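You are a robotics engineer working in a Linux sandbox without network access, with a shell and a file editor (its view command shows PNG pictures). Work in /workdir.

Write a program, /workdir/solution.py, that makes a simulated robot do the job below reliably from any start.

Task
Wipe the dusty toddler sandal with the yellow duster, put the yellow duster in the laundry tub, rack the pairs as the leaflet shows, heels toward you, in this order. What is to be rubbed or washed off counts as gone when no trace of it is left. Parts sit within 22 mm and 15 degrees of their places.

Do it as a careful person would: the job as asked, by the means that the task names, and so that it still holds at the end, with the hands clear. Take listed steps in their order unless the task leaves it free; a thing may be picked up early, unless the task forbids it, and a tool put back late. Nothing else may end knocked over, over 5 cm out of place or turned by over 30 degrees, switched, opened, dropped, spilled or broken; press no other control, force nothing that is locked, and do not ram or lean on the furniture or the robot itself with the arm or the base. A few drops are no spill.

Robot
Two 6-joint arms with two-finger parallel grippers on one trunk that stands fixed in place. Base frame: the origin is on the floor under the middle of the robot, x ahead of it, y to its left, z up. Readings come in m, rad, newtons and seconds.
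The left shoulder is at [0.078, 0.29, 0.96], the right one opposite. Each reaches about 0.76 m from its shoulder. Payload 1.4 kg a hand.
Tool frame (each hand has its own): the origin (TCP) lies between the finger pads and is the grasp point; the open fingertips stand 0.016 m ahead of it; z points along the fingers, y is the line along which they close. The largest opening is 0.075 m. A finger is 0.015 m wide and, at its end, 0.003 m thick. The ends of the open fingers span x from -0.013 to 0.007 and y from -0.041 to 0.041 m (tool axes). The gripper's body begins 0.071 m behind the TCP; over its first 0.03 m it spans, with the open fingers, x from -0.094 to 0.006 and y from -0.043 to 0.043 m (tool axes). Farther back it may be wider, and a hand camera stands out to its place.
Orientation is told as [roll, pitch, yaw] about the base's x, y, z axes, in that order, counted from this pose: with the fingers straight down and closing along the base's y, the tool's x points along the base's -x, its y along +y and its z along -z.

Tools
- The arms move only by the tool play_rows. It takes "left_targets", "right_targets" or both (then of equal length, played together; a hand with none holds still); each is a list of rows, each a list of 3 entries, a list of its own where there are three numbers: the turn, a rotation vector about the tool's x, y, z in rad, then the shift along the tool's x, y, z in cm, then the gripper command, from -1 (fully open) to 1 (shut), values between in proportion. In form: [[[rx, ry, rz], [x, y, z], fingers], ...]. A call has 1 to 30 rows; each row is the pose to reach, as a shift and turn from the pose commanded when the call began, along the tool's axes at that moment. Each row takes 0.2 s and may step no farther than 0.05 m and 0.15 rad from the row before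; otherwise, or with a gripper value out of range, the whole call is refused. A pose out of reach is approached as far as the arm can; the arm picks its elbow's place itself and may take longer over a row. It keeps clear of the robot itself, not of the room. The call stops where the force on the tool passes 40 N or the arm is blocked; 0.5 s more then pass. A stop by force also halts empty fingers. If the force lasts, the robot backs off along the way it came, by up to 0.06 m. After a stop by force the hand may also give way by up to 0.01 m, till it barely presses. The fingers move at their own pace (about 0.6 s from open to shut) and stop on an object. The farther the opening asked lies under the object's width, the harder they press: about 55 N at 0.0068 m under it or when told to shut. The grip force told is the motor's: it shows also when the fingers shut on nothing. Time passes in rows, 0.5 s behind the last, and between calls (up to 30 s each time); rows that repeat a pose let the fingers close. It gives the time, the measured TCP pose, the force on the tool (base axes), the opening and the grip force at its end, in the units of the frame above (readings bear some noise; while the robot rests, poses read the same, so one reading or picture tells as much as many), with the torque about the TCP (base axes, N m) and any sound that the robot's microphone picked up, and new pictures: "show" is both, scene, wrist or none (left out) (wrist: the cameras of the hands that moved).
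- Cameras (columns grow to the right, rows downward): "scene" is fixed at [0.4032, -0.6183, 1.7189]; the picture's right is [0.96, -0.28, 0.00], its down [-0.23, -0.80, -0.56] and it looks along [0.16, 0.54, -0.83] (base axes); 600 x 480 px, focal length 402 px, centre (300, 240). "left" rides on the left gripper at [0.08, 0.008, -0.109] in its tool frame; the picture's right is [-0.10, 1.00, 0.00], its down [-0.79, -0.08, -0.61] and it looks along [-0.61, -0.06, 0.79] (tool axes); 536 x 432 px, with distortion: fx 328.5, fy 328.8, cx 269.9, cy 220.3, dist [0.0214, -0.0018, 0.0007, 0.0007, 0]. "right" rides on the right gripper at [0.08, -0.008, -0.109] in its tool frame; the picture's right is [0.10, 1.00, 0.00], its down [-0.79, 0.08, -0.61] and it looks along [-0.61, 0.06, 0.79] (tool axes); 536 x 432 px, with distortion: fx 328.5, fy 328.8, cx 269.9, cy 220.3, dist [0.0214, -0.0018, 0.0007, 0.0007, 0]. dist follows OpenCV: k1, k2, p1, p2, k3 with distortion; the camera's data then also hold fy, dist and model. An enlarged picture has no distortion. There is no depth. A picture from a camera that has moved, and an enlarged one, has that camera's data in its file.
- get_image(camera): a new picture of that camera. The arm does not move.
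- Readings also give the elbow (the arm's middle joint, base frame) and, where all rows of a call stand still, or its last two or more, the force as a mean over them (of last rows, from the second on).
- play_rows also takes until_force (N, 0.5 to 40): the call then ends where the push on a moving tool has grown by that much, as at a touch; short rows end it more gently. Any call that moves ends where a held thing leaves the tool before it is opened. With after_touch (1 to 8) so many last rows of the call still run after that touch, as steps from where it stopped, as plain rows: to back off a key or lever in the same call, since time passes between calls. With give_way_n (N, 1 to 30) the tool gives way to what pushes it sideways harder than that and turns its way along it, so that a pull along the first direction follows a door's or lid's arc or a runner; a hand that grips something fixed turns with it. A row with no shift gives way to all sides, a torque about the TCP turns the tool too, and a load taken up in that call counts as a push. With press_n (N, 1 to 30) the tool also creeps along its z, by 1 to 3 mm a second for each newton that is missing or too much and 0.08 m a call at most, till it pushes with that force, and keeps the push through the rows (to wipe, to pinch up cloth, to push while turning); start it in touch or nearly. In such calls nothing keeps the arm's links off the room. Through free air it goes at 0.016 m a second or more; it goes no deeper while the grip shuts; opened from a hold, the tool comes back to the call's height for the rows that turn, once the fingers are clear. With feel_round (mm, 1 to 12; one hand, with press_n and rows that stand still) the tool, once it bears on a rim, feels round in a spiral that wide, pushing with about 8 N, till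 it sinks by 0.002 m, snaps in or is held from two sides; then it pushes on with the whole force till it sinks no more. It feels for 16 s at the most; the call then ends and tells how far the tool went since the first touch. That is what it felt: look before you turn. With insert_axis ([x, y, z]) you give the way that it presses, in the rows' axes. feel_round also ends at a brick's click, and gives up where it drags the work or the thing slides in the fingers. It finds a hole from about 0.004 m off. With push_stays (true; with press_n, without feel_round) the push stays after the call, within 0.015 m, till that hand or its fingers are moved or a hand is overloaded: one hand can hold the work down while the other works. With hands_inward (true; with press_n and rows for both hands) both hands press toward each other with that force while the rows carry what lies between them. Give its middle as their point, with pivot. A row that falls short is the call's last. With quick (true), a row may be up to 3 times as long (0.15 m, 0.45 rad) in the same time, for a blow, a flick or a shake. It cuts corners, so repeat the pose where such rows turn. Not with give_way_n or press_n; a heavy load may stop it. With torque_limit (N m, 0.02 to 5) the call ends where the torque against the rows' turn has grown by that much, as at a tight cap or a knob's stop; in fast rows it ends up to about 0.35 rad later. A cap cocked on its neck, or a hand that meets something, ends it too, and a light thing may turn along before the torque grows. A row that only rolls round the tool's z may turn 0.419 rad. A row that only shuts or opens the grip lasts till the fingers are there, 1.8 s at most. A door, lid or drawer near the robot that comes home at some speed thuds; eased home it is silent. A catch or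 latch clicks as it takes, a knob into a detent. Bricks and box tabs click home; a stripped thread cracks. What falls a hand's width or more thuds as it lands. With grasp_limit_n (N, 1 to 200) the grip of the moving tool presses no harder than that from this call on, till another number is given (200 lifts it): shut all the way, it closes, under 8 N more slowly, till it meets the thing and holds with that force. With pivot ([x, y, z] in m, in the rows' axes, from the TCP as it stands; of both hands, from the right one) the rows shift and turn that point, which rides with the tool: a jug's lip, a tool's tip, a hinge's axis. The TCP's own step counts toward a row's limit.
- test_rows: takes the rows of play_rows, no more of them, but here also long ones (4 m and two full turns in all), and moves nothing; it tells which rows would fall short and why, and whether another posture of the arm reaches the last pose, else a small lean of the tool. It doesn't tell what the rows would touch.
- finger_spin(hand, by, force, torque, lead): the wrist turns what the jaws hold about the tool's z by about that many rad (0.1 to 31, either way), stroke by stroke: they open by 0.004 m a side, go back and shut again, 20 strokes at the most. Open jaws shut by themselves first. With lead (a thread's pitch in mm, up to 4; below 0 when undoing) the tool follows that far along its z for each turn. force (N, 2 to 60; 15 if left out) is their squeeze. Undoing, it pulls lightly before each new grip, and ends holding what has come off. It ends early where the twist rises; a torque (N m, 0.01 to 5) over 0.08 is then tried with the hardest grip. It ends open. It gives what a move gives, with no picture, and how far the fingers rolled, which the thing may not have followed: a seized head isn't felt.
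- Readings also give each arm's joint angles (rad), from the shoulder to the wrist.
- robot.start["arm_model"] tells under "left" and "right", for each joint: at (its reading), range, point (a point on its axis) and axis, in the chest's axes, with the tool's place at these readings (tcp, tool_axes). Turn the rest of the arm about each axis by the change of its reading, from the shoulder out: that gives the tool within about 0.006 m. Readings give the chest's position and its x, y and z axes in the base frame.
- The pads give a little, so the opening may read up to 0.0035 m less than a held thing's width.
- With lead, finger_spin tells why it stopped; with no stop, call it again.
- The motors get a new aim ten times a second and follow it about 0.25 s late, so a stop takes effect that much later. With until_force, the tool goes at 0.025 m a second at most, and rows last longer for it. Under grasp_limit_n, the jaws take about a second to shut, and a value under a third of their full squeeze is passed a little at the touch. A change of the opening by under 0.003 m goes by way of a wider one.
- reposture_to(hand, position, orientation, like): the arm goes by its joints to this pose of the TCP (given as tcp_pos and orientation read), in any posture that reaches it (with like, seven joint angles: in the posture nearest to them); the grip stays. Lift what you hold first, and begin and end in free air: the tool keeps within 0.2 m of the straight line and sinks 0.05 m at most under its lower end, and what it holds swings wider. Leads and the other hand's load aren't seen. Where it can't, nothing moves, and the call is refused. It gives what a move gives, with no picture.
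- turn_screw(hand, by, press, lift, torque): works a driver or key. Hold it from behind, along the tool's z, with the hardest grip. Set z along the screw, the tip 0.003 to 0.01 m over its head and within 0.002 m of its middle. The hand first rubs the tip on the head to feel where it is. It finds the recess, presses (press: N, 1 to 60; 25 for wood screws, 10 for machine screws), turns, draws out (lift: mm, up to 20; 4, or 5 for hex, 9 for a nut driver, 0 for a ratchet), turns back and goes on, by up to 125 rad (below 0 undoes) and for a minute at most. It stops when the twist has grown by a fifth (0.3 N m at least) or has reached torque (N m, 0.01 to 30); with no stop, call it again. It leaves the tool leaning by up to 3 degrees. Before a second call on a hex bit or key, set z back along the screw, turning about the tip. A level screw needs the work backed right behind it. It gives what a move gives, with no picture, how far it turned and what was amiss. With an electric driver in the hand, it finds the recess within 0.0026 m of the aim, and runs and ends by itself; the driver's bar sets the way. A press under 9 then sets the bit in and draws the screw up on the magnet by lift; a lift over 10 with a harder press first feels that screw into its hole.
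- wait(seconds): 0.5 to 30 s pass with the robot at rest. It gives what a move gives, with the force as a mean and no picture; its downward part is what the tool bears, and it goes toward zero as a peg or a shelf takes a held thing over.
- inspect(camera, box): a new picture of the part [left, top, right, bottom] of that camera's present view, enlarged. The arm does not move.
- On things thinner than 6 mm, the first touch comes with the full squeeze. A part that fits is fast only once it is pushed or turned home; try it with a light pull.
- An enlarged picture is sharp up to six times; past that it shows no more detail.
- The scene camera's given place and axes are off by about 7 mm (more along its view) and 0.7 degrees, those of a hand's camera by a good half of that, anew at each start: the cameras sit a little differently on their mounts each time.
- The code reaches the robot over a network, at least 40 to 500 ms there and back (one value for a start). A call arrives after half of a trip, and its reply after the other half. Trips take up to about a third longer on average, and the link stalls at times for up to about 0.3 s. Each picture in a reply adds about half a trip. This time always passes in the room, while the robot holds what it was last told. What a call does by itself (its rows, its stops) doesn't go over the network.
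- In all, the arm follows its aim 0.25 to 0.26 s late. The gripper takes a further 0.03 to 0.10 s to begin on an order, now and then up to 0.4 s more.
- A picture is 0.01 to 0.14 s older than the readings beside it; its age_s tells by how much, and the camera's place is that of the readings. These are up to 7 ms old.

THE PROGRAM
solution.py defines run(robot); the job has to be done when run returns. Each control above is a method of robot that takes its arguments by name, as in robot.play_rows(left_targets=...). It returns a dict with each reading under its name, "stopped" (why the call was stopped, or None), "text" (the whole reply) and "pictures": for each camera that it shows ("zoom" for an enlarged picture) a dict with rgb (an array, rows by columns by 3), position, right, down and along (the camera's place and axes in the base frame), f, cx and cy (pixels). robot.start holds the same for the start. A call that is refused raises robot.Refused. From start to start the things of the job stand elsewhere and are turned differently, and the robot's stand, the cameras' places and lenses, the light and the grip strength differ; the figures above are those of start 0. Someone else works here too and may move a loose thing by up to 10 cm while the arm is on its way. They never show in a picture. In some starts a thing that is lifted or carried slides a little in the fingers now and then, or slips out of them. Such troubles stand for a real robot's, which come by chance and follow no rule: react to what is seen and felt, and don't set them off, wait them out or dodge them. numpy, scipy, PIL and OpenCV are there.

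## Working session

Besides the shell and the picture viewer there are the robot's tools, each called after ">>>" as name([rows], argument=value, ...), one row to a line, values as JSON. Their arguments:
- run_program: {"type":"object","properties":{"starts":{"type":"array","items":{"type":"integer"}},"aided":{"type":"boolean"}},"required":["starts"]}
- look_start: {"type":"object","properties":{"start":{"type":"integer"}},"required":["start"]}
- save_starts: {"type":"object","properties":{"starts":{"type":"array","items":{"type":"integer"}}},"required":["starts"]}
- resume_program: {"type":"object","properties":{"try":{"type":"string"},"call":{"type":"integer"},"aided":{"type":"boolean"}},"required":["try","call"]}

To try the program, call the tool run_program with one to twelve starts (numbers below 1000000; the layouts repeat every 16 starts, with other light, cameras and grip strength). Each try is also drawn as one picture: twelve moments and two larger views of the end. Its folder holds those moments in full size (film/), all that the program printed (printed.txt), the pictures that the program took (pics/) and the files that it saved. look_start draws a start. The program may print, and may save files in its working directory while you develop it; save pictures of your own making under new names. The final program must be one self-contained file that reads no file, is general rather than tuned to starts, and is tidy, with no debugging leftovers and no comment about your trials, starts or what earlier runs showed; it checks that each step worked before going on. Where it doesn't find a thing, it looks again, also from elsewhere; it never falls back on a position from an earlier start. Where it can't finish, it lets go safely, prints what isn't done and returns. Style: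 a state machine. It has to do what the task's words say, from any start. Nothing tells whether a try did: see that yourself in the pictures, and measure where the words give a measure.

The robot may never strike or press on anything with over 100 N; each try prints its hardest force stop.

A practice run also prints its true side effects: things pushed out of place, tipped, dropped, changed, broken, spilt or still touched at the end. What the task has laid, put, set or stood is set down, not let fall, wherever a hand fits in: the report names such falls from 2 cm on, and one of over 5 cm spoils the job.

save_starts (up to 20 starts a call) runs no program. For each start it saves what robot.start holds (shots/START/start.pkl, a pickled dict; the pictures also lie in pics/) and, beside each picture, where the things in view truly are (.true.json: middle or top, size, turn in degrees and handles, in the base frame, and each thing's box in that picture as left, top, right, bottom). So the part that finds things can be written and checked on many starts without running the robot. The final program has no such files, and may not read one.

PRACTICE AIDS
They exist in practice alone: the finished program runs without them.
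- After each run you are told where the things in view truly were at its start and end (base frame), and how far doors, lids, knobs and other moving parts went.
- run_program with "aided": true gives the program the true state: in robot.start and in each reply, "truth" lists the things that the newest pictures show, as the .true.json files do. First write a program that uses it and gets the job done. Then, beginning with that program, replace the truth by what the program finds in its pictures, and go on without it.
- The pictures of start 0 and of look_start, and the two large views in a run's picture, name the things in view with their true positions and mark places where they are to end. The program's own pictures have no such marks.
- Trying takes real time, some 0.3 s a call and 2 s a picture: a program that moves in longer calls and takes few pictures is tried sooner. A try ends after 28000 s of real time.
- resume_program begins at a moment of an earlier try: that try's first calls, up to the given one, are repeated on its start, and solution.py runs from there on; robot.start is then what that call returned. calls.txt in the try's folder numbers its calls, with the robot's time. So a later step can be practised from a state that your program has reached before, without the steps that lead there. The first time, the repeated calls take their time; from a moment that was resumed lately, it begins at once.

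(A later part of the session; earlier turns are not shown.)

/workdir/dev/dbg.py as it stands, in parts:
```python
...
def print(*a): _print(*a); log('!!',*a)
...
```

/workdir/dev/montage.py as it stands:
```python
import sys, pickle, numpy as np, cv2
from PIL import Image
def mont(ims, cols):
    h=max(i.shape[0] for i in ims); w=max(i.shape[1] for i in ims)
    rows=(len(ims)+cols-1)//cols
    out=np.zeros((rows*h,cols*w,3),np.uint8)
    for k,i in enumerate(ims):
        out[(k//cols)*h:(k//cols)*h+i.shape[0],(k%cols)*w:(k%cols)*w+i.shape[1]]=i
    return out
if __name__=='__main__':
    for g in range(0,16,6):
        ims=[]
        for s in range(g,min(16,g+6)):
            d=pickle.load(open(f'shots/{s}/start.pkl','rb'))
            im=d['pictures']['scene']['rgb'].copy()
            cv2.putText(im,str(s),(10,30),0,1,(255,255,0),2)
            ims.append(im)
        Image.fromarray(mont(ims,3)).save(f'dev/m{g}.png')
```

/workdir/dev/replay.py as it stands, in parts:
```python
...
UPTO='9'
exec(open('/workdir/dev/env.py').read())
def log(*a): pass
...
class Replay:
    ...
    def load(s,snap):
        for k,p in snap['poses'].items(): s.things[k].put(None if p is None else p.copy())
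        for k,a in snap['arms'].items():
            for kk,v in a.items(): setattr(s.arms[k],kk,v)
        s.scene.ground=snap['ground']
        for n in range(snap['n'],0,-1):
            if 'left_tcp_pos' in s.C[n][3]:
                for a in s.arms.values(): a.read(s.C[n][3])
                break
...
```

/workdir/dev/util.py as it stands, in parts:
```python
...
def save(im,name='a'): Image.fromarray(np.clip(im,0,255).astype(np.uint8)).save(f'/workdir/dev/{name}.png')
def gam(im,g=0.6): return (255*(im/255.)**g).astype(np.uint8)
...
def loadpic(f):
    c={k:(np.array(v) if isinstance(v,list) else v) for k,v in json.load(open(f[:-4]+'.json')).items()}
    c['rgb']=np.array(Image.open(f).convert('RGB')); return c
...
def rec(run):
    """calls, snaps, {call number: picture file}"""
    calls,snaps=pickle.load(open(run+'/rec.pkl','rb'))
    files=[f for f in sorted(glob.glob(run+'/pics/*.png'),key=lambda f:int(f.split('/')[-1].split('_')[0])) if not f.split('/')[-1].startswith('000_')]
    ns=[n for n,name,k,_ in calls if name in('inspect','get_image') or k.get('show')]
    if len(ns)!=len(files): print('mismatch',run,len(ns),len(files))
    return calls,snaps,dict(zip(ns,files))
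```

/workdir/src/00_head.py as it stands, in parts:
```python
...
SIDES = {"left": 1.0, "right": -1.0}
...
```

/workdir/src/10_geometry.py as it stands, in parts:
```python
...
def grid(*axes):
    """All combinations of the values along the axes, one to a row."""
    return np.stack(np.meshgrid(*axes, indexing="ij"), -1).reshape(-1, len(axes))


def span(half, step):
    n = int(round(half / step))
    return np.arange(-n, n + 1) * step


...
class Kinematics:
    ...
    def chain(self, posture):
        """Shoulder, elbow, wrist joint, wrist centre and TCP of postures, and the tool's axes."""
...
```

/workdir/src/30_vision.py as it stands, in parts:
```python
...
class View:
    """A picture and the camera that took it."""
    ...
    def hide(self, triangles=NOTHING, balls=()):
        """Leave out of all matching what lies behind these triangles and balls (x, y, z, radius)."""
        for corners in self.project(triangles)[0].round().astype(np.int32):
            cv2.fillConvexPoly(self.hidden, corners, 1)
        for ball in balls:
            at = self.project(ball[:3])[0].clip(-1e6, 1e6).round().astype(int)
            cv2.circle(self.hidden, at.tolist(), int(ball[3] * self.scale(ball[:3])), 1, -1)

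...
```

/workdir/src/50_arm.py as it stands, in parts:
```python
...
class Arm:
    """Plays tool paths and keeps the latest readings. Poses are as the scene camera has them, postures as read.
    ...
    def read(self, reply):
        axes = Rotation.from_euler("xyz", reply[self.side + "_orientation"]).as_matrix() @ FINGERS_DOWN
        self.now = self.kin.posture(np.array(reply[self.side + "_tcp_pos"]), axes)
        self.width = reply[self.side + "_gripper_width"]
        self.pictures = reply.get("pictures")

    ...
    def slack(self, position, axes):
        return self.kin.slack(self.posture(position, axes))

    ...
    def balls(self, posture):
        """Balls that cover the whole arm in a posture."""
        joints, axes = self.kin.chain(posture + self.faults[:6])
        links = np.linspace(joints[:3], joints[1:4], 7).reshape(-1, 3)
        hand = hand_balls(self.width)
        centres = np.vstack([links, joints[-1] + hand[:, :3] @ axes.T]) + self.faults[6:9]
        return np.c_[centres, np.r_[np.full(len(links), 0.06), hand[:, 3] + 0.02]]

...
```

```bash
cd /workdir; for s in 20 21 23 24 25 26 27 28 29 31 32 33; do tail -1 runs/025_start$s/log.txt; done; head -70 runs/025_start27/log.txt | cut -c1-200; tail -30 runs/025_start27/log.txt | cut -c1-200; cat dev/v.py
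```

```text
end calls 168 sim 317 real 606 cpu 61 rss 339
end calls 423 sim 772 real 2065 cpu 113 rss 378
end calls 422 sim 817 real 2202 cpu 123 rss 352
end calls 167 sim 338 real 655 cpu 71 rss 350
end calls 500 sim 947 real 2401 cpu 150 rss 354
end calls 457 sim 733 real 2015 cpu 140 rss 360
end calls 734 sim 1049 real 2087 cpu 308 rss 335
end calls 486 sim 866 real 2360 cpu 133 rss 361
end calls 455 sim 788 real 2179 cpu 133 rss 344
end calls 389 sim 672 real 1871 cpu 106 rss 351
end calls 449 sim 777 real 2016 cpu 130 rss 353
end calls 168 sim 345 real 661 cpu 66 rss 337
0 t0 RECOVER 
2 t6 SURVEY 
5 t6 CHOOSE 
5 t6 SEARCH 
   found left clog None
   found right clog None
   found left sandal None
   found right sandal None
   found left trainer true[483, -528, 740] -31 tilt0 d[2, 11] 1
   found right trainer None
   found left slip-on None
   found right slip-on None
6 t6 LOOK_AROUND 
   sight#8 right q[4, 25, -2, 1] w[4, 7, 2] inn[-1, 11, 3, 8, 24, 5] ltr:1.9/0.8
   sight#10 right q[3, 24, -8, 16] w[4, 7, 0] inn[-2, -2, -3, -11, 2, 12] rra:1.8/0.4 ttu:2.2/0.8 ltr:0.0/0.0 lsl:0.0/0.0
   sight#12 right q[2, 24, -11, 15] w[5, 8, 0] inn[2, -1, 1, -4, -3, -3] rra:2.4/0.4 ltr:2.4/0.3 lsl:2.4/0.9
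   sight#14 right q[2, 24, -13, 13] w[4, 8, 0] inn[0, 0, 0, -2, -2, -5] rra:2.5/0.7 ttu:2.1/0.5
   sight#16 right q[2, 27, -15, 12] w[6, 8, 0] inn[1, -1, 1, -7, -2, -2] rra:2.6/0.3 lsa:1.8/1.0
   sight#18 right q[4, 25, -16, 10] w[5, 9, 0] inn[0, 2, 0, 2, -3, 1] rra:2.6/0.8 ttu:2.3/0.1
   sight#20 right q[5, 28, -18, 8] w[6, 8, 0] inn[0, -1, 1, -5, -3, -6] rra:2.6/0.4 rsa:2.2/1.0 rsl:2.6/0.9
   sight#22 right q[5, 28, -17, 8] w[6, 9, -1] inn[-1, 1, -1, -2, 0, 2] rra:2.5/0.8 lcl:0.0/0.0
   sight#25 left q[4, 63, 20, 3] w[12, 5, 1] inn[-1, 13, 3, 35, 61, 7] rra:2.4/0.3 lcl:2.2/0.9 rsa:1.3/0.1 rtr:2.2/1.0
25 t74 CHOOSE 
25 t74 TELL_FEET 
   sight#27 left q[2, 65, 17, 5] w[16, 4, 1] inn[4, -4, 1, -5, 1, 2] rtr:2.5/0.2 rcl:2.5/1.0
     right clog moved[-4, 2] 0 true[447, 363, 740] 4 tilt0 d[0, 10] -1
     leftness right clog y0.37 -9.6 side-9 el101 
   sight#29 left q[2, 66, 18, 5] w[16, 5, 2] inn[0, 1, 0, 1, 1, 1] lcl:2.3/0.8 rcl:2.5/1.0 rtr:2.3/1.0
     right trainer moved[-2, 0] -0 true[421, 227, 740] 179 tilt0 d[0, 10] 1
     leftness right trainer y0.24 -7.7 side-6 el100 
   sight#31 left q[2, 68, 16, 7] w[17, 7, 1] inn[-2, 3, -1, 0, 2, 1] rsa:1.9/0.4 rtr:1.9/0.6 lcl:2.2/1.0
     left clog moved[1, 2] -1 true[432, 125, 740] 19 tilt0 d[0, 10] -2
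     leftness left clog y0.13 12.0 side1 el100 
   sight#33 left q[-1, 68, 14, 9] w[16, 9, 1] inn[-2, 0, -1, -3, -1, 0] lcl:2.1/0.8 rsl:2.5/0.7 rsa:1.9/1.0
     right sandal moved[1, 0] -2 true[441, -16, 740] -4 tilt0 d[-1, 9] -1
     leftness right sandal y-0.01 5.8 side0 el100 [0.4191 0.3675]
   sight#35 left q[-3, 68, 16, 11] w[16, 10, 1] inn[-2, 1, -1, 2, 1, 1] lsa:0.0/0.0 rsa:1.6/0.7 rsl:2.4/1.0
     right slip-on moved[2, 1] -1 true[423, -103, 740] 178 tilt0 d[-2, 6] -1
     leftness right slip-on y-0.10 -9.3 side1 el101 
   sight#38 right q[6, 28, -18, 7] w[6, 7, -1] inn[2, -1, 0, -1, -1, -1] rsl:2.0/0.3 lsa:2.0/1.0
     left sandal moved[-1, -2] -4 true[394, -229, 740] 111 tilt0 d[-2, 7] 2
     leftness left sandal y-0.22 -9.7 side0 el99 [-0.004  -0.0191]
   sight#40 right q[7, 28, -18, 7] w[7, 8, -1] inn[1, 3, 0, 1, 0, 1] ltr:2.3/0.6 lsl:2.7/0.9
     left slip-on moved[-1, -1] 0 true[464, -416, 740] -2 tilt0 d[0, 9] 2
     leftness left slip-on y-0.41 6.7 side5 el100 
   sight#43 right q[7, 29, -20, 7] w[7, 8, -1] inn[-1, -1, 1, -4, 2, 0] lsl:2.3/0.9 ltr:2.1/1.0
     left trainer moved[-1, 0] -1 true[483, -528, 740] -31 tilt0 d[0, 10] -0
     leftness left trainer y-0.52 4.7 side1 el99 
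   TOLD [np.True_, np.True_, np.True_, np.True_] left sandal
43 t126 SURVEY 
45 t126 CHOOSE 
45 t126 SEARCH 
46 t133 SURVEY 
   doubt ['left slip-on 1.8/0.9->-0.1/0.6 1']
48 t133 CHOOSE 
48 t133 EXAMINE 
   sight#50 right q[7, 29, -20, 6] w[7, 8, -1] inn[0, 0, 0, 0, 0, -2] rra:2.2/0.3 rsa:2.4/0.4 ltr:2.0/1.0 lsl:2.5/1.0
     left slip-on moved[0, 0] -1 true[464, -416, 740] -2 tilt0 d[0, 9] 1
50 t137 SURVEY 
52 t137 CHOOSE 
52 t137 SEARCH 
53 t142 SURVEY 
   doubt ['left slip-on 1.8/0.8->-0.1/0.6 3']
55 t142 CHOOSE 
55 t142 EXAMINE 
   sight#57 right q[7, 29, -20, 5] w[7, 8, -1] inn[0, 0, 0, 0, 0, -2] rra:2.3/0.2 rsa:2.4/0.3 ltr:2.0/1.0 lsl:2.6/1.0
     left slip-on moved[0, 0] -0 true[464, -416, 740] -2 tilt0 d[0, 9] 1
57 t146 SURVEY 
59 t146 CHOOSE 
59 t146 SEARCH 
713 t1022 CHOOSE 
713 t1022 EXAMINE 
   sight#715 right q[5, 22, -20, 2] w[5, 10, -2] inn[0, 0, 0, 0, 0, 0] rra:2.3/0.3 rsa:2.4/0.3 ltr:2.1/1.0 lsl:2.6/1.0
     left slip-on moved[0, 0] -0 true[464, -416, 740] -2 tilt0 d[0, 10] 1
715 t1027 SURVEY 
717 t1027 CHOOSE 
717 t1027 SEARCH 
718 t1031 SURVEY 
   doubt ['left slip-on 1.9/0.8->-0.1/0.6 1']
720 t1031 CHOOSE 
720 t1031 EXAMINE 
   sight#722 right q[5, 22, -20, 2] w[5, 10, -2] inn[0, 0, 0, 0, 0, 0] rra:2.3/0.3 rsa:2.4/0.4 ltr:2.1/1.0 lsl:2.6/1.0
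     left slip-on moved[0, 0] 0 true[464, -416, 740] -2 tilt0 d[0, 10] 1
722 t1036 SURVEY 
724 t1036 CHOOSE 
724 t1036 SEARCH 
725 t1040 SURVEY 
   doubt ['left slip-on 1.9/0.8->-0.2/0.6 3']
727 t1040 CHOOSE 
727 t1040 EXAMINE 
   sight#729 right q[5, 22, -20, 1] w[6, 10, -2] inn[0, 0, 0, 0, 0, -1] rra:2.3/0.3 rsa:2.4/0.4 ltr:2.0/1.0 lsl:2.5/1.0
     left slip-on moved[0, 0] -0 true[464, -416, 740] -2 tilt0 d[0, 10] 1
729 t1045 SURVEY 
731 t1045 CHOOSE 
731 t1045 SEARCH 
732 t1049 SURVEY 
   doubt ['left slip-on 1.9/0.8->-0.1/0.6 2']
734 t1049 GIVE_UP 
!! Not done: the sandal is not wiped clean; the duster is not in the tub; the left clog is not at its place; the right clog is not at its place; the left sandal is not at its place; the right sandal i
end calls 734 sim 1049 real 2087 cpu 308 rss 335
import sys; sys.path.insert(0,'/workdir/dev')
from util import *
run=sys.argv[1]; c,s,P=rec(run)
ims=[gam(loadpic(P[int(n)])['rgb'],0.7) for n in sys.argv[2:]]
ims=[cv2.resize(i,(536,432)) for i in ims]
while len(ims)%3: ims.append(ims[0]*0)
save(np.vstack([np.hstack(ims[i:i+3]) for i in range(0,len(ims),3)]))
```

```bash
cd /workdir && grep -n "FETCH" -A6 runs/025_start20/log.txt | head -30 | cut -c1-200
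```

```text
46:39 t90 FETCH_DUSTER 
47:!! FETCH_DUSTER: the duster has moved
48-42 t99 RECOVER 
49-43 t102 SURVEY 
50-45 t102 CHOOSE 
51:45 t102 FETCH_DUSTER 
52:!! FETCH_DUSTER: the duster has moved
53-47 t107 RECOVER 
54-48 t111 SURVEY 
55-50 t111 CHOOSE 
56:50 t111 FETCH_DUSTER 
57:!! FETCH_DUSTER: the duster has moved
58-52 t116 RECOVER 
59-53 t119 SURVEY 
60-55 t119 CHOOSE 
61:55 t119 FETCH_DUSTER 
62:!! FETCH_DUSTER: the duster has moved
63-57 t124 RECOVER 
64-58 t128 SURVEY 
65-60 t128 CHOOSE 
66:60 t128 FETCH_DUSTER 
67:!! FETCH_DUSTER: the duster has moved
68-62 t133 RECOVER 
69-63 t136 SURVEY 
70-65 t136 CHOOSE 
71:65 t136 FETCH_DUSTER 
72:!! FETCH_DUSTER: the duster has moved
73-67 t141 RECOVER 
74-68 t145 SURVEY 
75-70 t145 CHOOSE 
```

```bash
cd /workdir && python3 dev/v.py runs/025_start27 1 4 5 6 44 45 46 47 48 2>&1 | tail -3; cat dev/util.py; ls runs/025_start27/pics | head -30
```

```text
    ims=[gam(loadpic(P[int(n)])['rgb'],0.7) for n in sys.argv[2:]]
                     ~^^^^^^^^
KeyError: 1
import numpy as np, cv2, pickle, json, glob, sys
from PIL import Image
from scipy.spatial.transform import Rotation as Rot
sys.path.insert(0,'/workdir/dev')
from montage import mont
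np.set_printoptions(precision=4, suppress=True, linewidth=200)
def rv(v): return Rot.from_rotvec(np.asarray(v,float)).as_matrix()
def lg(R): return Rot.from_matrix(R).as_rotvec()
DOWN=np.diag([-1.,1,-1])
def readR(o): return Rot.from_euler('xyz',o).as_matrix()@DOWN
def px(cam,p):
    d=np.array(p)-cam['position']; z=d@cam['along']
    return np.stack([cam['cx']+cam['f']*(d@cam['right'])/z, cam['cy']+cam['f']*(d@cam['down'])/z],-1)
def save(im,name='a'): Image.fromarray(np.clip(im,0,255).astype(np.uint8)).save(f'/workdir/dev/{name}.png')
def gam(im,g=0.6): return (255*(im/255.)**g).astype(np.uint8)
def poly(im,u,c,closed=False,t=1): cv2.polylines(im,[np.round(np.array(u)*16).astype(np.int32)],closed,c,t,cv2.LINE_AA,4)
def loadpic(f):
    c={k:(np.array(v) if isinstance(v,list) else v) for k,v in json.load(open(f[:-4]+'.json')).items()}
    c['rgb']=np.array(Image.open(f).convert('RGB')); return c
def topview(cam,c,yaw,z,L=0.09,W=0.045,res=0.00025):
    ya=np.radians(yaw+90); u=np.array([np.cos(ya),np.sin(ya),0]); v=np.array([-u[1],u[0],0])
    A,B=np.meshgrid(np.arange(L,-L,-res),np.arange(W,-W,-res),indexing='ij')
    P=np.array([c[0],c[1],z])+A[...,None]*u+B[...,None]*v
    m=px(cam,P).astype(np.float32)
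    return cv2.remap(cam['rgb'],m[...,0],m[...,1],cv2.INTER_CUBIC)
def rec(run):
    """calls, snaps, {call number: picture file}"""
    calls,snaps=pickle.load(open(run+'/rec.pkl','rb'))
    files=[f for f in sorted(glob.glob(run+'/pics/*.png'),key=lambda f:int(f.split('/')[-1].split('_')[0])) if not f.split('/')[-1].startswith('000_')]
    ns=[n for n,name,k,_ in calls if name in('inspect','get_image') or k.get('show')]
    if len(ns)!=len(files): print('mismatch',run,len(ns),len(files))
    return calls,snaps,dict(zip(ns,files))
000_left.json
000_left.png
000_right.json
000_right.png
000_scene.json
000_scene.png
004_scene.json
004_scene.png
005_zoom.json
005_zoom.png
006_zoom.json
006_zoom.png
007_zoom.json
007_zoom.png
010_right.json
010_right.png
013_right.json
013_right.png
016_right.json
016_right.png
019_right.json
019_right.png
021_right.json
021_right.png
024_right.json
024_right.png
026_right.json
026_right.png
029_right.json
029_right.png
```

```bash
cd /workdir && python3 dev/v.py runs/025_start27 3 4 5 6 44 45 46 47 48 2>&1 | tail -3
```

```text
    ims=[gam(loadpic(P[int(n)])['rgb'],0.7) for n in sys.argv[2:]]
                     ~^^^^^^^^
KeyError: 46
```

View /workdir/dev/a.png

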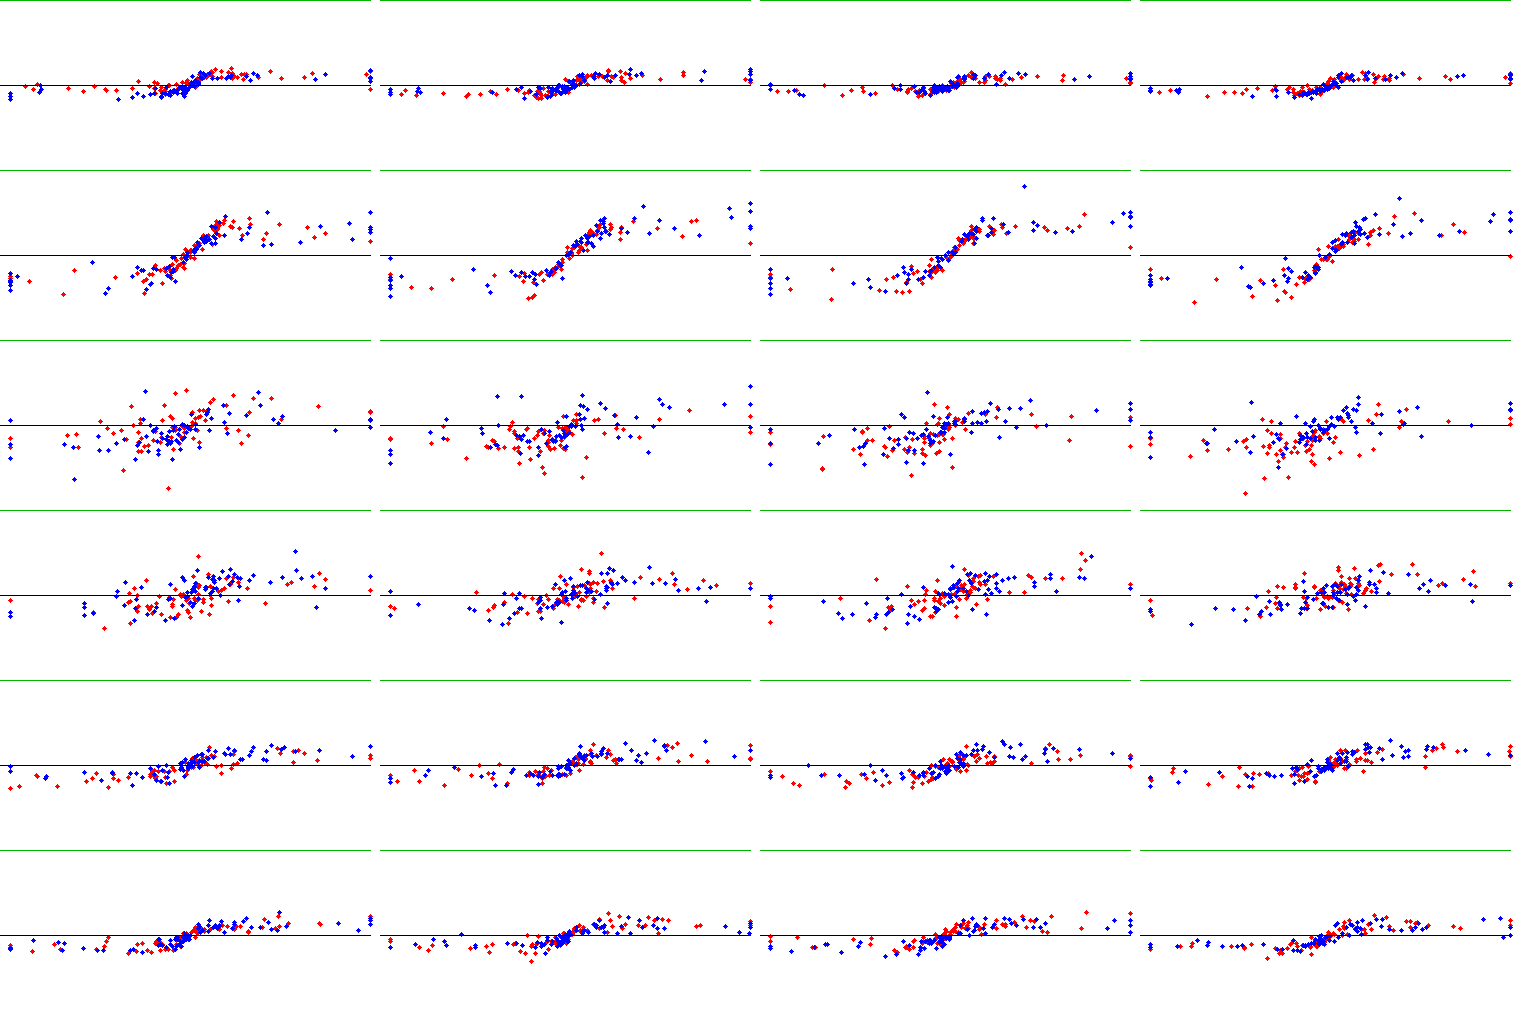

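```bash
cd /workdir && python3 dev/v.py runs/025_start27 3 4 5 6 44 45 47 48 25 2>&1 | tail -3
```

```text
(no output)
```

View /workdir/dev/a.png

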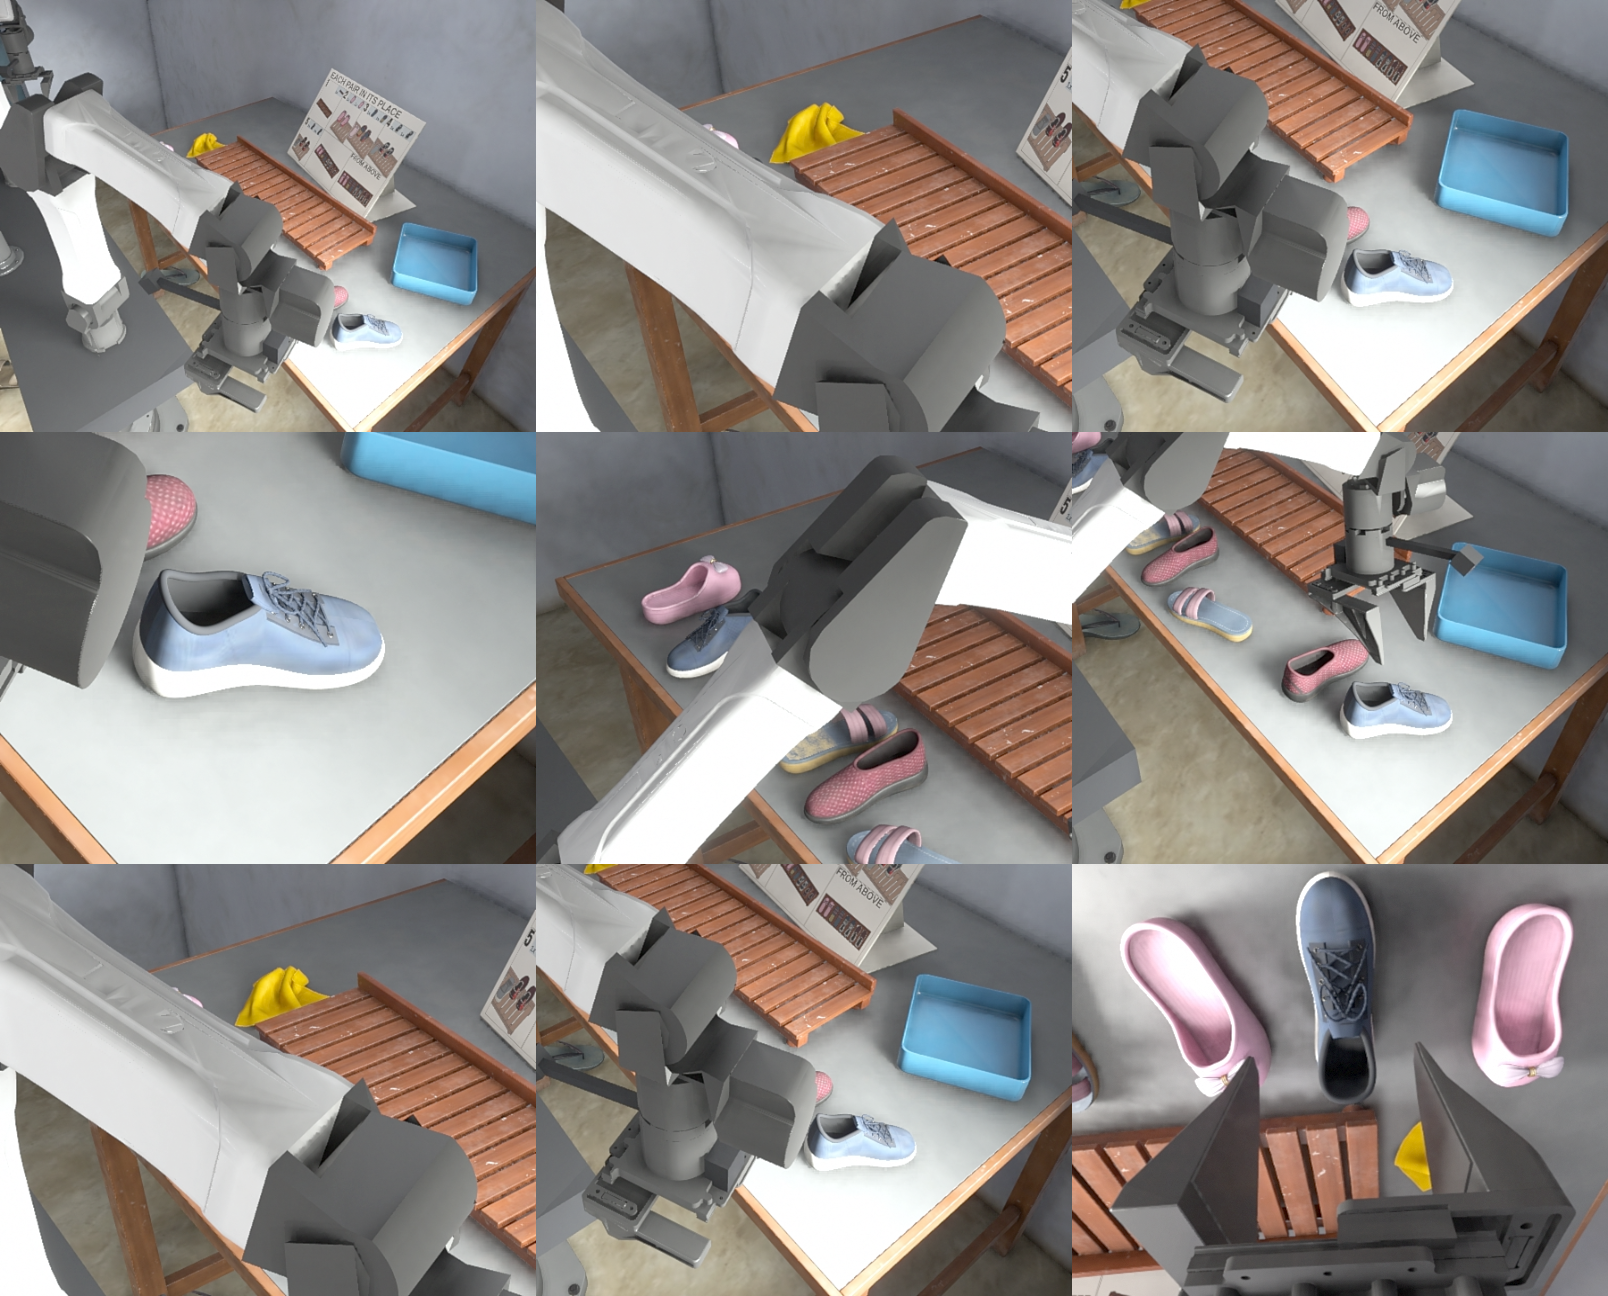

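```bash
cd /workdir && cat dev/env.py | head -40; python3 - <<'E'
import json,glob,numpy as np,pickle
seen={}
for f in sorted(glob.glob('runs/*/pics/000_scene.json'))+sorted(glob.glob('shots/*/pics/*scene.json')):
    j=json.load(open(f)); 
    s=f.split('/')[1].split('start')[-1]
    seen[int(s)]=(np.round(j['position'],2).tolist(),np.round(j['along'],2).tolist(),round(j['f']))
for s in sorted(seen): print(s,seen[s])
st=pickle.load(open(glob.glob('shots/*/start.pkl')[0],'rb'))
print(st['arm_model']['right']['range'],st['arm_model']['right']['at'])
print(st['arm_model']['left']['range'],st['arm_model']['left']['at'])
E
```

```text
import sys,os; sys.path.insert(0,'/workdir/dev')
from util import *; from data import *
def _load(upto):
    code=''.join(open(f).read() for f in sorted(glob.glob('/workdir/src/*.py')) if os.path.basename(f)<upto)
    open('/tmp/src_all.py','w').write(code); return compile(code,'/tmp/src_all.py','exec')
exec(_load(globals().get('UPTO','4')))
CAM=pickle.load(open('/workdir/dev/fit.pkl','rb'))[1]
def true_view(pic,s):
    v=View(pic); v.eye=v.eye+CAM[s][:3]; v.axes=v.axes@turn(CAM[s][3:]); return v
def true_shoes(truth):
    T=[t for t in truth if kind(t)]; out=[]
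    for t in T:
        mate=[o for o in T if o is not t and kind(o)==kind(t)]
        foot=1 if (not mate or (t['centre'][1]>mate[0]['centre'][1])==(kind(t)=='sandal')) else -1
        out.append((kind(t),foot,tpose(t)))
    return out
def true_rack(d):
    r=np.round((d['rack'][:2]-[.721,.05])/.05)*.05+[.721,.05]; return np.array([r[0],r[1],.74,0])
def true_tub(truth):
    t=[t for t in truth if t['name']=='tub'][0]; return np.array([*t['top'][:2],.74,np.radians(t['yaw']+90)])
NONE=np.zeros((0,3,3))
def outline(im,view,shape,pose,col=(0,255,0),others=NONE):
    u=view.project(placed(shape.points,pose))[0]
    for e in shape.marks(view,pose,others)[2]: poly(im,u[e],col)
    return im
0 ([0.4, -0.62, 1.72], [0.16, 0.54, -0.83], 402)
1 ([0.4, 1.11, 1.68], [0.12, -0.78, -0.62], 630)
2 ([0.38, -0.63, 1.7], [0.19, 0.57, -0.8], 426)
3 ([0.67, -0.75, 1.58], [-0.14, 0.65, -0.75], 420)
4 ([0.43, 0.71, 1.66], [0.11, -0.6, -0.79], 396)
5 ([0.7, -0.83, 1.46], [-0.1, 0.75, -0.66], 445)
6 ([0.39, 0.7, 1.68], [0.15, -0.58, -0.8], 404)
7 ([0.47, -0.72, 1.61], [0.08, 0.64, -0.76], 412)
8 ([0.14, 0.73, 2.05], [0.34, -0.44, -0.83], 565)
9 ([0.42, -0.58, 1.72], [0.14, 0.54, -0.83], 418)
10 ([0.48, 0.8, 1.56], [0.03, -0.7, -0.71], 419)
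11 ([0.48, 0.75, 1.44], [-0.02, -0.78, -0.62], 468)
12 ([0.51, 0.95, 1.45], [0.09, -0.78, -0.62], 457)
13 ([0.26, -0.83, 1.48], [0.32, 0.69, -0.65], 459)
14 ([0.37, 0.69, 1.65], [0.15, -0.6, -0.79], 400)
15 ([0.47, 0.84, 1.58], [0.12, -0.67, -0.73], 410)
16 ([-0.03, 1.08, 2.2], [0.32, -0.59, -0.74], 659)
17 ([0.43, 0.76, 1.57], [0.12, -0.68, -0.72], 426)
18 ([0.36, 0.71, 1.64], [0.19, -0.62, -0.76], 420)
19 ([0.34, -0.57, 1.72], [0.24, 0.52, -0.82], 434)
20 ([0.33, 0.72, 1.62], [0.23, -0.61, -0.75], 412)
21 ([0.63, -0.87, 1.41], [-0.04, 0.79, -0.61], 457)
22 ([0.4, 0.71, 1.67], [0.13, -0.59, -0.8], 403)
23 ([0.27, 0.61, 1.74], [0.31, -0.5, -0.81], 441)
24 ([0.47, 0.7, 1.7], [0.1, -0.57, -0.82], 392)
25 ([0.28, 0.61, 1.72], [0.29, -0.5, -0.82], 426)
26 ([0.57, 0.72, 1.65], [-0.06, -0.62, -0.78], 403)
27 ([0.02, -0.81, 1.45], [0.47, 0.63, -0.62], 471)
28 ([0.08, -0.36, 1.74], [0.46, 0.37, -0.81], 448)
29 ([0.06, -0.79, 1.96], [0.35, 0.52, -0.78], 598)
30 ([0.41, 0.76, 1.58], [0.12, -0.67, -0.74], 412)
31 ([0.44, 0.76, 1.68], [0.11, -0.59, -0.8], 398)
32 ([0.43, -0.68, 1.67], [0.23, 0.56, -0.8], 409)
33 ([0.34, 0.56, 1.72], [0.26, -0.48, -0.83], 417)
[[-2.58309, 3.01942], [-1.53589, 2.05949], [0.0, 0.0], [0.03491, 3.05433], [-1.53589, 1.53589], [0.03491, 3.10669], [-2.05949, 2.05949]] [-0.53145, 0.09338, 0.0, 1.59366, 1.44827, 1.58144, -0.52761]
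[[-2.58309, 3.01942], [-1.53589, 2.05949], [0.0, 0.0], [0.03491, 3.05433], [-1.53589, 1.53589], [0.03491, 3.10669], [-2.05949, 2.05949]] [0.48101, 0.16319, 0.0, 1.63747, 1.33797, 1.57778, 0.47874]
```

```bash
cd /workdir && cat > dev/t_rest.py <<'E'
UPTO='9'
exec(open('/workdir/dev/env.py').read())
cams={}
for f in sorted(glob.glob('runs/*/pics/000_scene.json'))+sorted(glob.glob('shots/*/pics/*scene.json')):
    cams[int(f.split('/')[1].split('start')[-1])]=np.array(json.load(open(f))['position'])
st=pickle.load(open(glob.glob('shots/*/start.pkl')[0],'rb'))
class R: start=st
arms={s:Arm(R,s) for s in SIDES}
pts=grid(np.arange(.38,.86,.04),span(.6,.04),[.76])
def hid(arm,q,eye):
    b=arm.balls(q); b[14:21,3]=.09
    d=(pts-eye); L=np.linalg.norm(d,axis=1,keepdims=True); d=d/L
    return (np.linalg.norm(np.cross(b[:,None,:3]-eye,d),axis=2)<b[:,3:]).any(0).mean()
a=arms['right']
print('start',a.now, a.kin.low,a.kin.high)
folds=[(1.5,1.6,1.45),(1.75,2.1,1.2),(1.9,2.3,1.15),(1.5,2.0,1.05)]
for f in folds: print(f,a.kin.chain(np.r_[0,f,0,0])[0][:,[0,2]].round(2).tolist(),a.kin.slack(np.r_[0,f,0,0]))
for s in sorted(cams):
    eye=cams[s]; side='left' if eye[1]>0 else 'right'; arm=arms[side]
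    print(s,eye.round(2),[[int(100*hid(arm,np.r_[SIDES[side]*az,f,0,0],eye)) for az in (0.3,0.8,1.15,1.45,1.72)] for f in folds[:3]])
E
OMP_NUM_THREADS=1 python3 dev/t_rest.py
```

```text
start [-0.5325  1.4769  1.3524  1.6892 -0.0104  0.5295] [-1.7453 -0.4886  0.25   -1.2958 -1.5359 -2.0595] [1.7453 3.1068 2.8142 1.776  1.5359 2.0595]
(1.5, 1.6, 1.45) [[0.08, 0.96], [0.1, 1.22], [0.35, 1.2], [0.35, 1.12], [0.31, 0.96]] 0.3259706226857564
(1.75, 2.1, 1.2) [[0.08, 0.96], [0.03, 1.22], [0.27, 1.13], [0.27, 1.06], [0.23, 0.89]] 0.5759706226857564
(1.9, 2.3, 1.15) [[0.08, 0.96], [-0.01, 1.21], [0.23, 1.11], [0.23, 1.04], [0.19, 0.87]] 0.5141668060772777
(1.5, 2.0, 1.05) [[0.08, 0.96], [0.1, 1.22], [0.32, 1.1], [0.32, 1.03], [0.28, 0.86]] 0.7259706226857563
0 [ 0.4  -0.62  1.72] [[4, 0, 0, 0, 0], [0, 0, 0, 0, 0], [0, 0, 0, 0, 0]]
1 [0.4  1.11 1.68] [[8, 0, 0, 0, 0], [0, 0, 0, 0, 0], [0, 0, 0, 0, 0]]
2 [ 0.38 -0.63  1.7 ] [[5, 0, 0, 0, 0], [0, 0, 0, 0, 0], [0, 0, 0, 0, 0]]
3 [ 0.67 -0.75  1.58] [[0, 0, 0, 0, 0], [0, 0, 0, 0, 0], [0, 0, 0, 0, 0]]
4 [0.43 0.71 1.66] [[4, 0, 0, 0, 0], [0, 0, 0, 0, 0], [0, 0, 0, 0, 0]]
5 [ 0.7  -0.83  1.46] [[0, 0, 0, 0, 0], [0, 0, 0, 0, 0], [0, 0, 0, 0, 0]]
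6 [0.39 0.7  1.68] [[6, 0, 0, 0, 0], [0, 0, 0, 0, 0], [0, 0, 0, 0, 0]]
7 [ 0.47 -0.72  1.61] [[1, 0, 0, 0, 0], [0, 0, 0, 0, 0], [0, 0, 0, 0, 0]]
8 [0.14 0.73 2.05] [[10, 4, 0, 0, 0], [2, 0, 0, 0, 0], [0, 0, 0, 0, 0]]
9 [ 0.42 -0.58  1.72] [[3, 0, 0, 0, 0], [0, 0, 0, 0, 0], [0, 0, 0, 0, 0]]
10 [0.48 0.8  1.56] [[1, 0, 0, 0, 0], [0, 0, 0, 0, 0], [0, 0, 0, 0, 0]]
11 [0.48 0.75 1.44] [[0, 0, 0, 0, 0], [0, 0, 0, 0, 0], [0, 0, 0, 0, 0]]
12 [0.51 0.95 1.45] [[0, 0, 0, 0, 0], [0, 0, 0, 0, 0], [0, 0, 0, 0, 0]]
13 [ 0.26 -0.83  1.48] [[41, 15, 0, 0, 0], [7, 0, 0, 0, 0], [0, 0, 0, 0, 0]]
14 [0.37 0.69 1.65] [[7, 0, 0, 0, 0], [0, 0, 0, 0, 0], [0, 0, 0, 0, 0]]
15 [0.47 0.84 1.58] [[2, 0, 0, 0, 0], [0, 0, 0, 0, 0], [0, 0, 0, 0, 0]]
16 [-0.03  1.08  2.2 ] [[16, 8, 1, 0, 0], [5, 1, 0, 0, 0], [2, 0, 0, 0, 0]]
17 [0.43 0.76 1.57] [[5, 0, 0, 0, 0], [0, 0, 0, 0, 0], [0, 0, 0, 0, 0]]
18 [0.36 0.71 1.64] [[8, 0, 0, 0, 0], [0, 0, 0, 0, 0], [0, 0, 0, 0, 0]]
19 [ 0.34 -0.57  1.72] [[6, 0, 0, 0, 0], [0, 0, 0, 0, 0], [0, 0, 0, 0, 0]]
20 [0.33 0.72 1.62] [[12, 0, 0, 0, 0], [0, 0, 0, 0, 0], [0, 0, 0, 0, 0]]
21 [ 0.63 -0.87  1.41] [[0, 0, 0, 0, 0], [0, 0, 0, 0, 0], [0, 0, 0, 0, 0]]
22 [0.4  0.71 1.67] [[5, 0, 0, 0, 0], [0, 0, 0, 0, 0], [0, 0, 0, 0, 0]]
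23 [0.27 0.61 1.74] [[11, 1, 0, 0, 0], [1, 0, 0, 0, 0], [0, 0, 0, 0, 0]]
24 [0.47 0.7  1.7 ] [[1, 0, 0, 0, 0], [0, 0, 0, 0, 0], [0, 0, 0, 0, 0]]
25 [0.28 0.61 1.72] [[10, 1, 0, 0, 0], [1, 0, 0, 0, 0], [0, 0, 0, 0, 0]]
26 [0.57 0.72 1.65] [[0, 0, 0, 0, 0], [0, 0, 0, 0, 0], [0, 0, 0, 0, 0]]
27 [ 0.02 -0.81  1.45] [[63, 77, 65, 20, 0], [54, 39, 16, 1, 0], [33, 19, 6, 0, 0]]
28 [ 0.08 -0.36  1.74] [[18, 6, 0, 0, 0], [7, 2, 0, 0, 0], [2, 0, 0, 0, 0]]
29 [ 0.06 -0.79  1.96] [[16, 8, 1, 0, 0], [5, 1, 0, 0, 0], [1, 0, 0, 0, 0]]
30 [0.41 0.76 1.58] [[6, 0, 0, 0, 0], [0, 0, 0, 0, 0], [0, 0, 0, 0, 0]]
31 [0.44 0.76 1.68] [[2, 0, 0, 0, 0], [0, 0, 0, 0, 0], [0, 0, 0, 0, 0]]
32 [ 0.43 -0.68  1.67] [[3, 0, 0, 0, 0], [0, 0, 0, 0, 0], [0, 0, 0, 0, 0]]
33 [0.34 0.56 1.72] [[6, 0, 0, 0, 0], [0, 0, 0, 0, 0], [0, 0, 0, 0, 0]]
```

```bash
cd /workdir && cat dev/replay.py; cat > dev/t_cover.py <<'E'
UPTO='9'
exec(open('/workdir/dev/env.py').read())
st=pickle.load(open(glob.glob('shots/*/start.pkl')[0],'rb'))
class R: start=st
ims=[]
for run,ns in (('runs/025_start27',(3,5,44,45)),('runs/025_start21',(44,45)),('runs/025_start28',(44,45,46))):
    calls,snaps,P=rec(run)
    arms={s:Arm(R,s) for s in SIDES}
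    Z=[n for n,name,k,_ in calls if name in('inspect','get_image')]
    for n in ns:
        n=min([z for z in Z if z>=n]) if run.endswith('27') else Z[ns.index(n)*7+9]
        last=[r for m,name,k,r in calls if m<n and 'left_tcp_pos' in r][-1]
        v=View(loadpic(P[n])); im=gam(v.rgb,.7).copy()
        for a in arms.values():
            a.read(last); v.hide(balls=a.balls(a.now))
        cs,_=cv2.findContours(v.hidden,cv2.RETR_LIST,cv2.CHAIN_APPROX_NONE); cv2.drawContours(im,cs,-1,(0,255,0),1)
        ims.append(cv2.resize(im,(536,432)))
save(np.vstack([np.hstack(ims[i:i+3]) for i in range(0,9,3)]))
E
OMP_NUM_THREADS=1 python3 dev/t_cover.py
```

```text
import sys; sys.path.insert(0,'/workdir/dev')
UPTO='9'
exec(open('/workdir/dev/env.py').read())
def log(*a): pass
def mm(v): return (np.asarray(v)*1000).round().astype(int).tolist()
class Fake:
    Refused=ValueError
    def __init__(s,start): s.start=start; s.reply=None
    def play_rows(s,**k): return s.reply
_S={}
def start_of(run):
    s=int(run.split('start')[1])%16
    if s not in _S:
        d=pickle.load(open(f'/workdir/shots/{s}/start.pkl','rb')); _S[s]=d
    return _S[s]
class Replay:
    def __init__(s,run):
        s.run=run; s.calls,s.snaps,s.P=rec(run); s.C={c[0]:c for c in s.calls}
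        s.robot=Fake(start_of(run)); s.job=Job(s.robot); s.scene=s.job.scene
        s.things={t.name:t for t in [s.scene.rack,s.scene.tub,s.scene.duster,s.scene.leaflet]+s.scene.shoes}
        s.arms={a.side:a for a in s.job.arms}
    def load(s,snap):
        for k,p in snap['poses'].items(): s.things[k].put(None if p is None else p.copy())
        for k,a in snap['arms'].items():
            for kk,v in a.items(): setattr(s.arms[k],kk,v)
        s.scene.ground=snap['ground']
        for n in range(snap['n'],0,-1):
            if 'left_tcp_pos' in s.C[n][3]:
                for a in s.arms.values(): a.read(s.C[n][3])
                break
    def sights(s):
        st=None
        for sn in s.snaps:
            if isinstance(sn['tag'],str): st=sn['tag']; continue
            n=sn['n']+1
            if n not in s.P: continue
            s.load(sn); side=sn['tag'][1]
            s.robot.reply=dict(s.C[n][3],pictures={side:loadpic(s.P[n])})
            yield n,st,s.arms[side],s.things.get(sn['tag'][2])
    def truth(s,n,shoe,p):
        T=[t for t in s.C[n][3].get('truth') or [] if shoe.name.split()[1] in t['name'] and 'centre' in t and 'size' in t]
        if not T: return None
        return tpose(min(T,key=lambda t:np.linalg.norm(np.array(t['centre'][:2])-p[:2])))
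```

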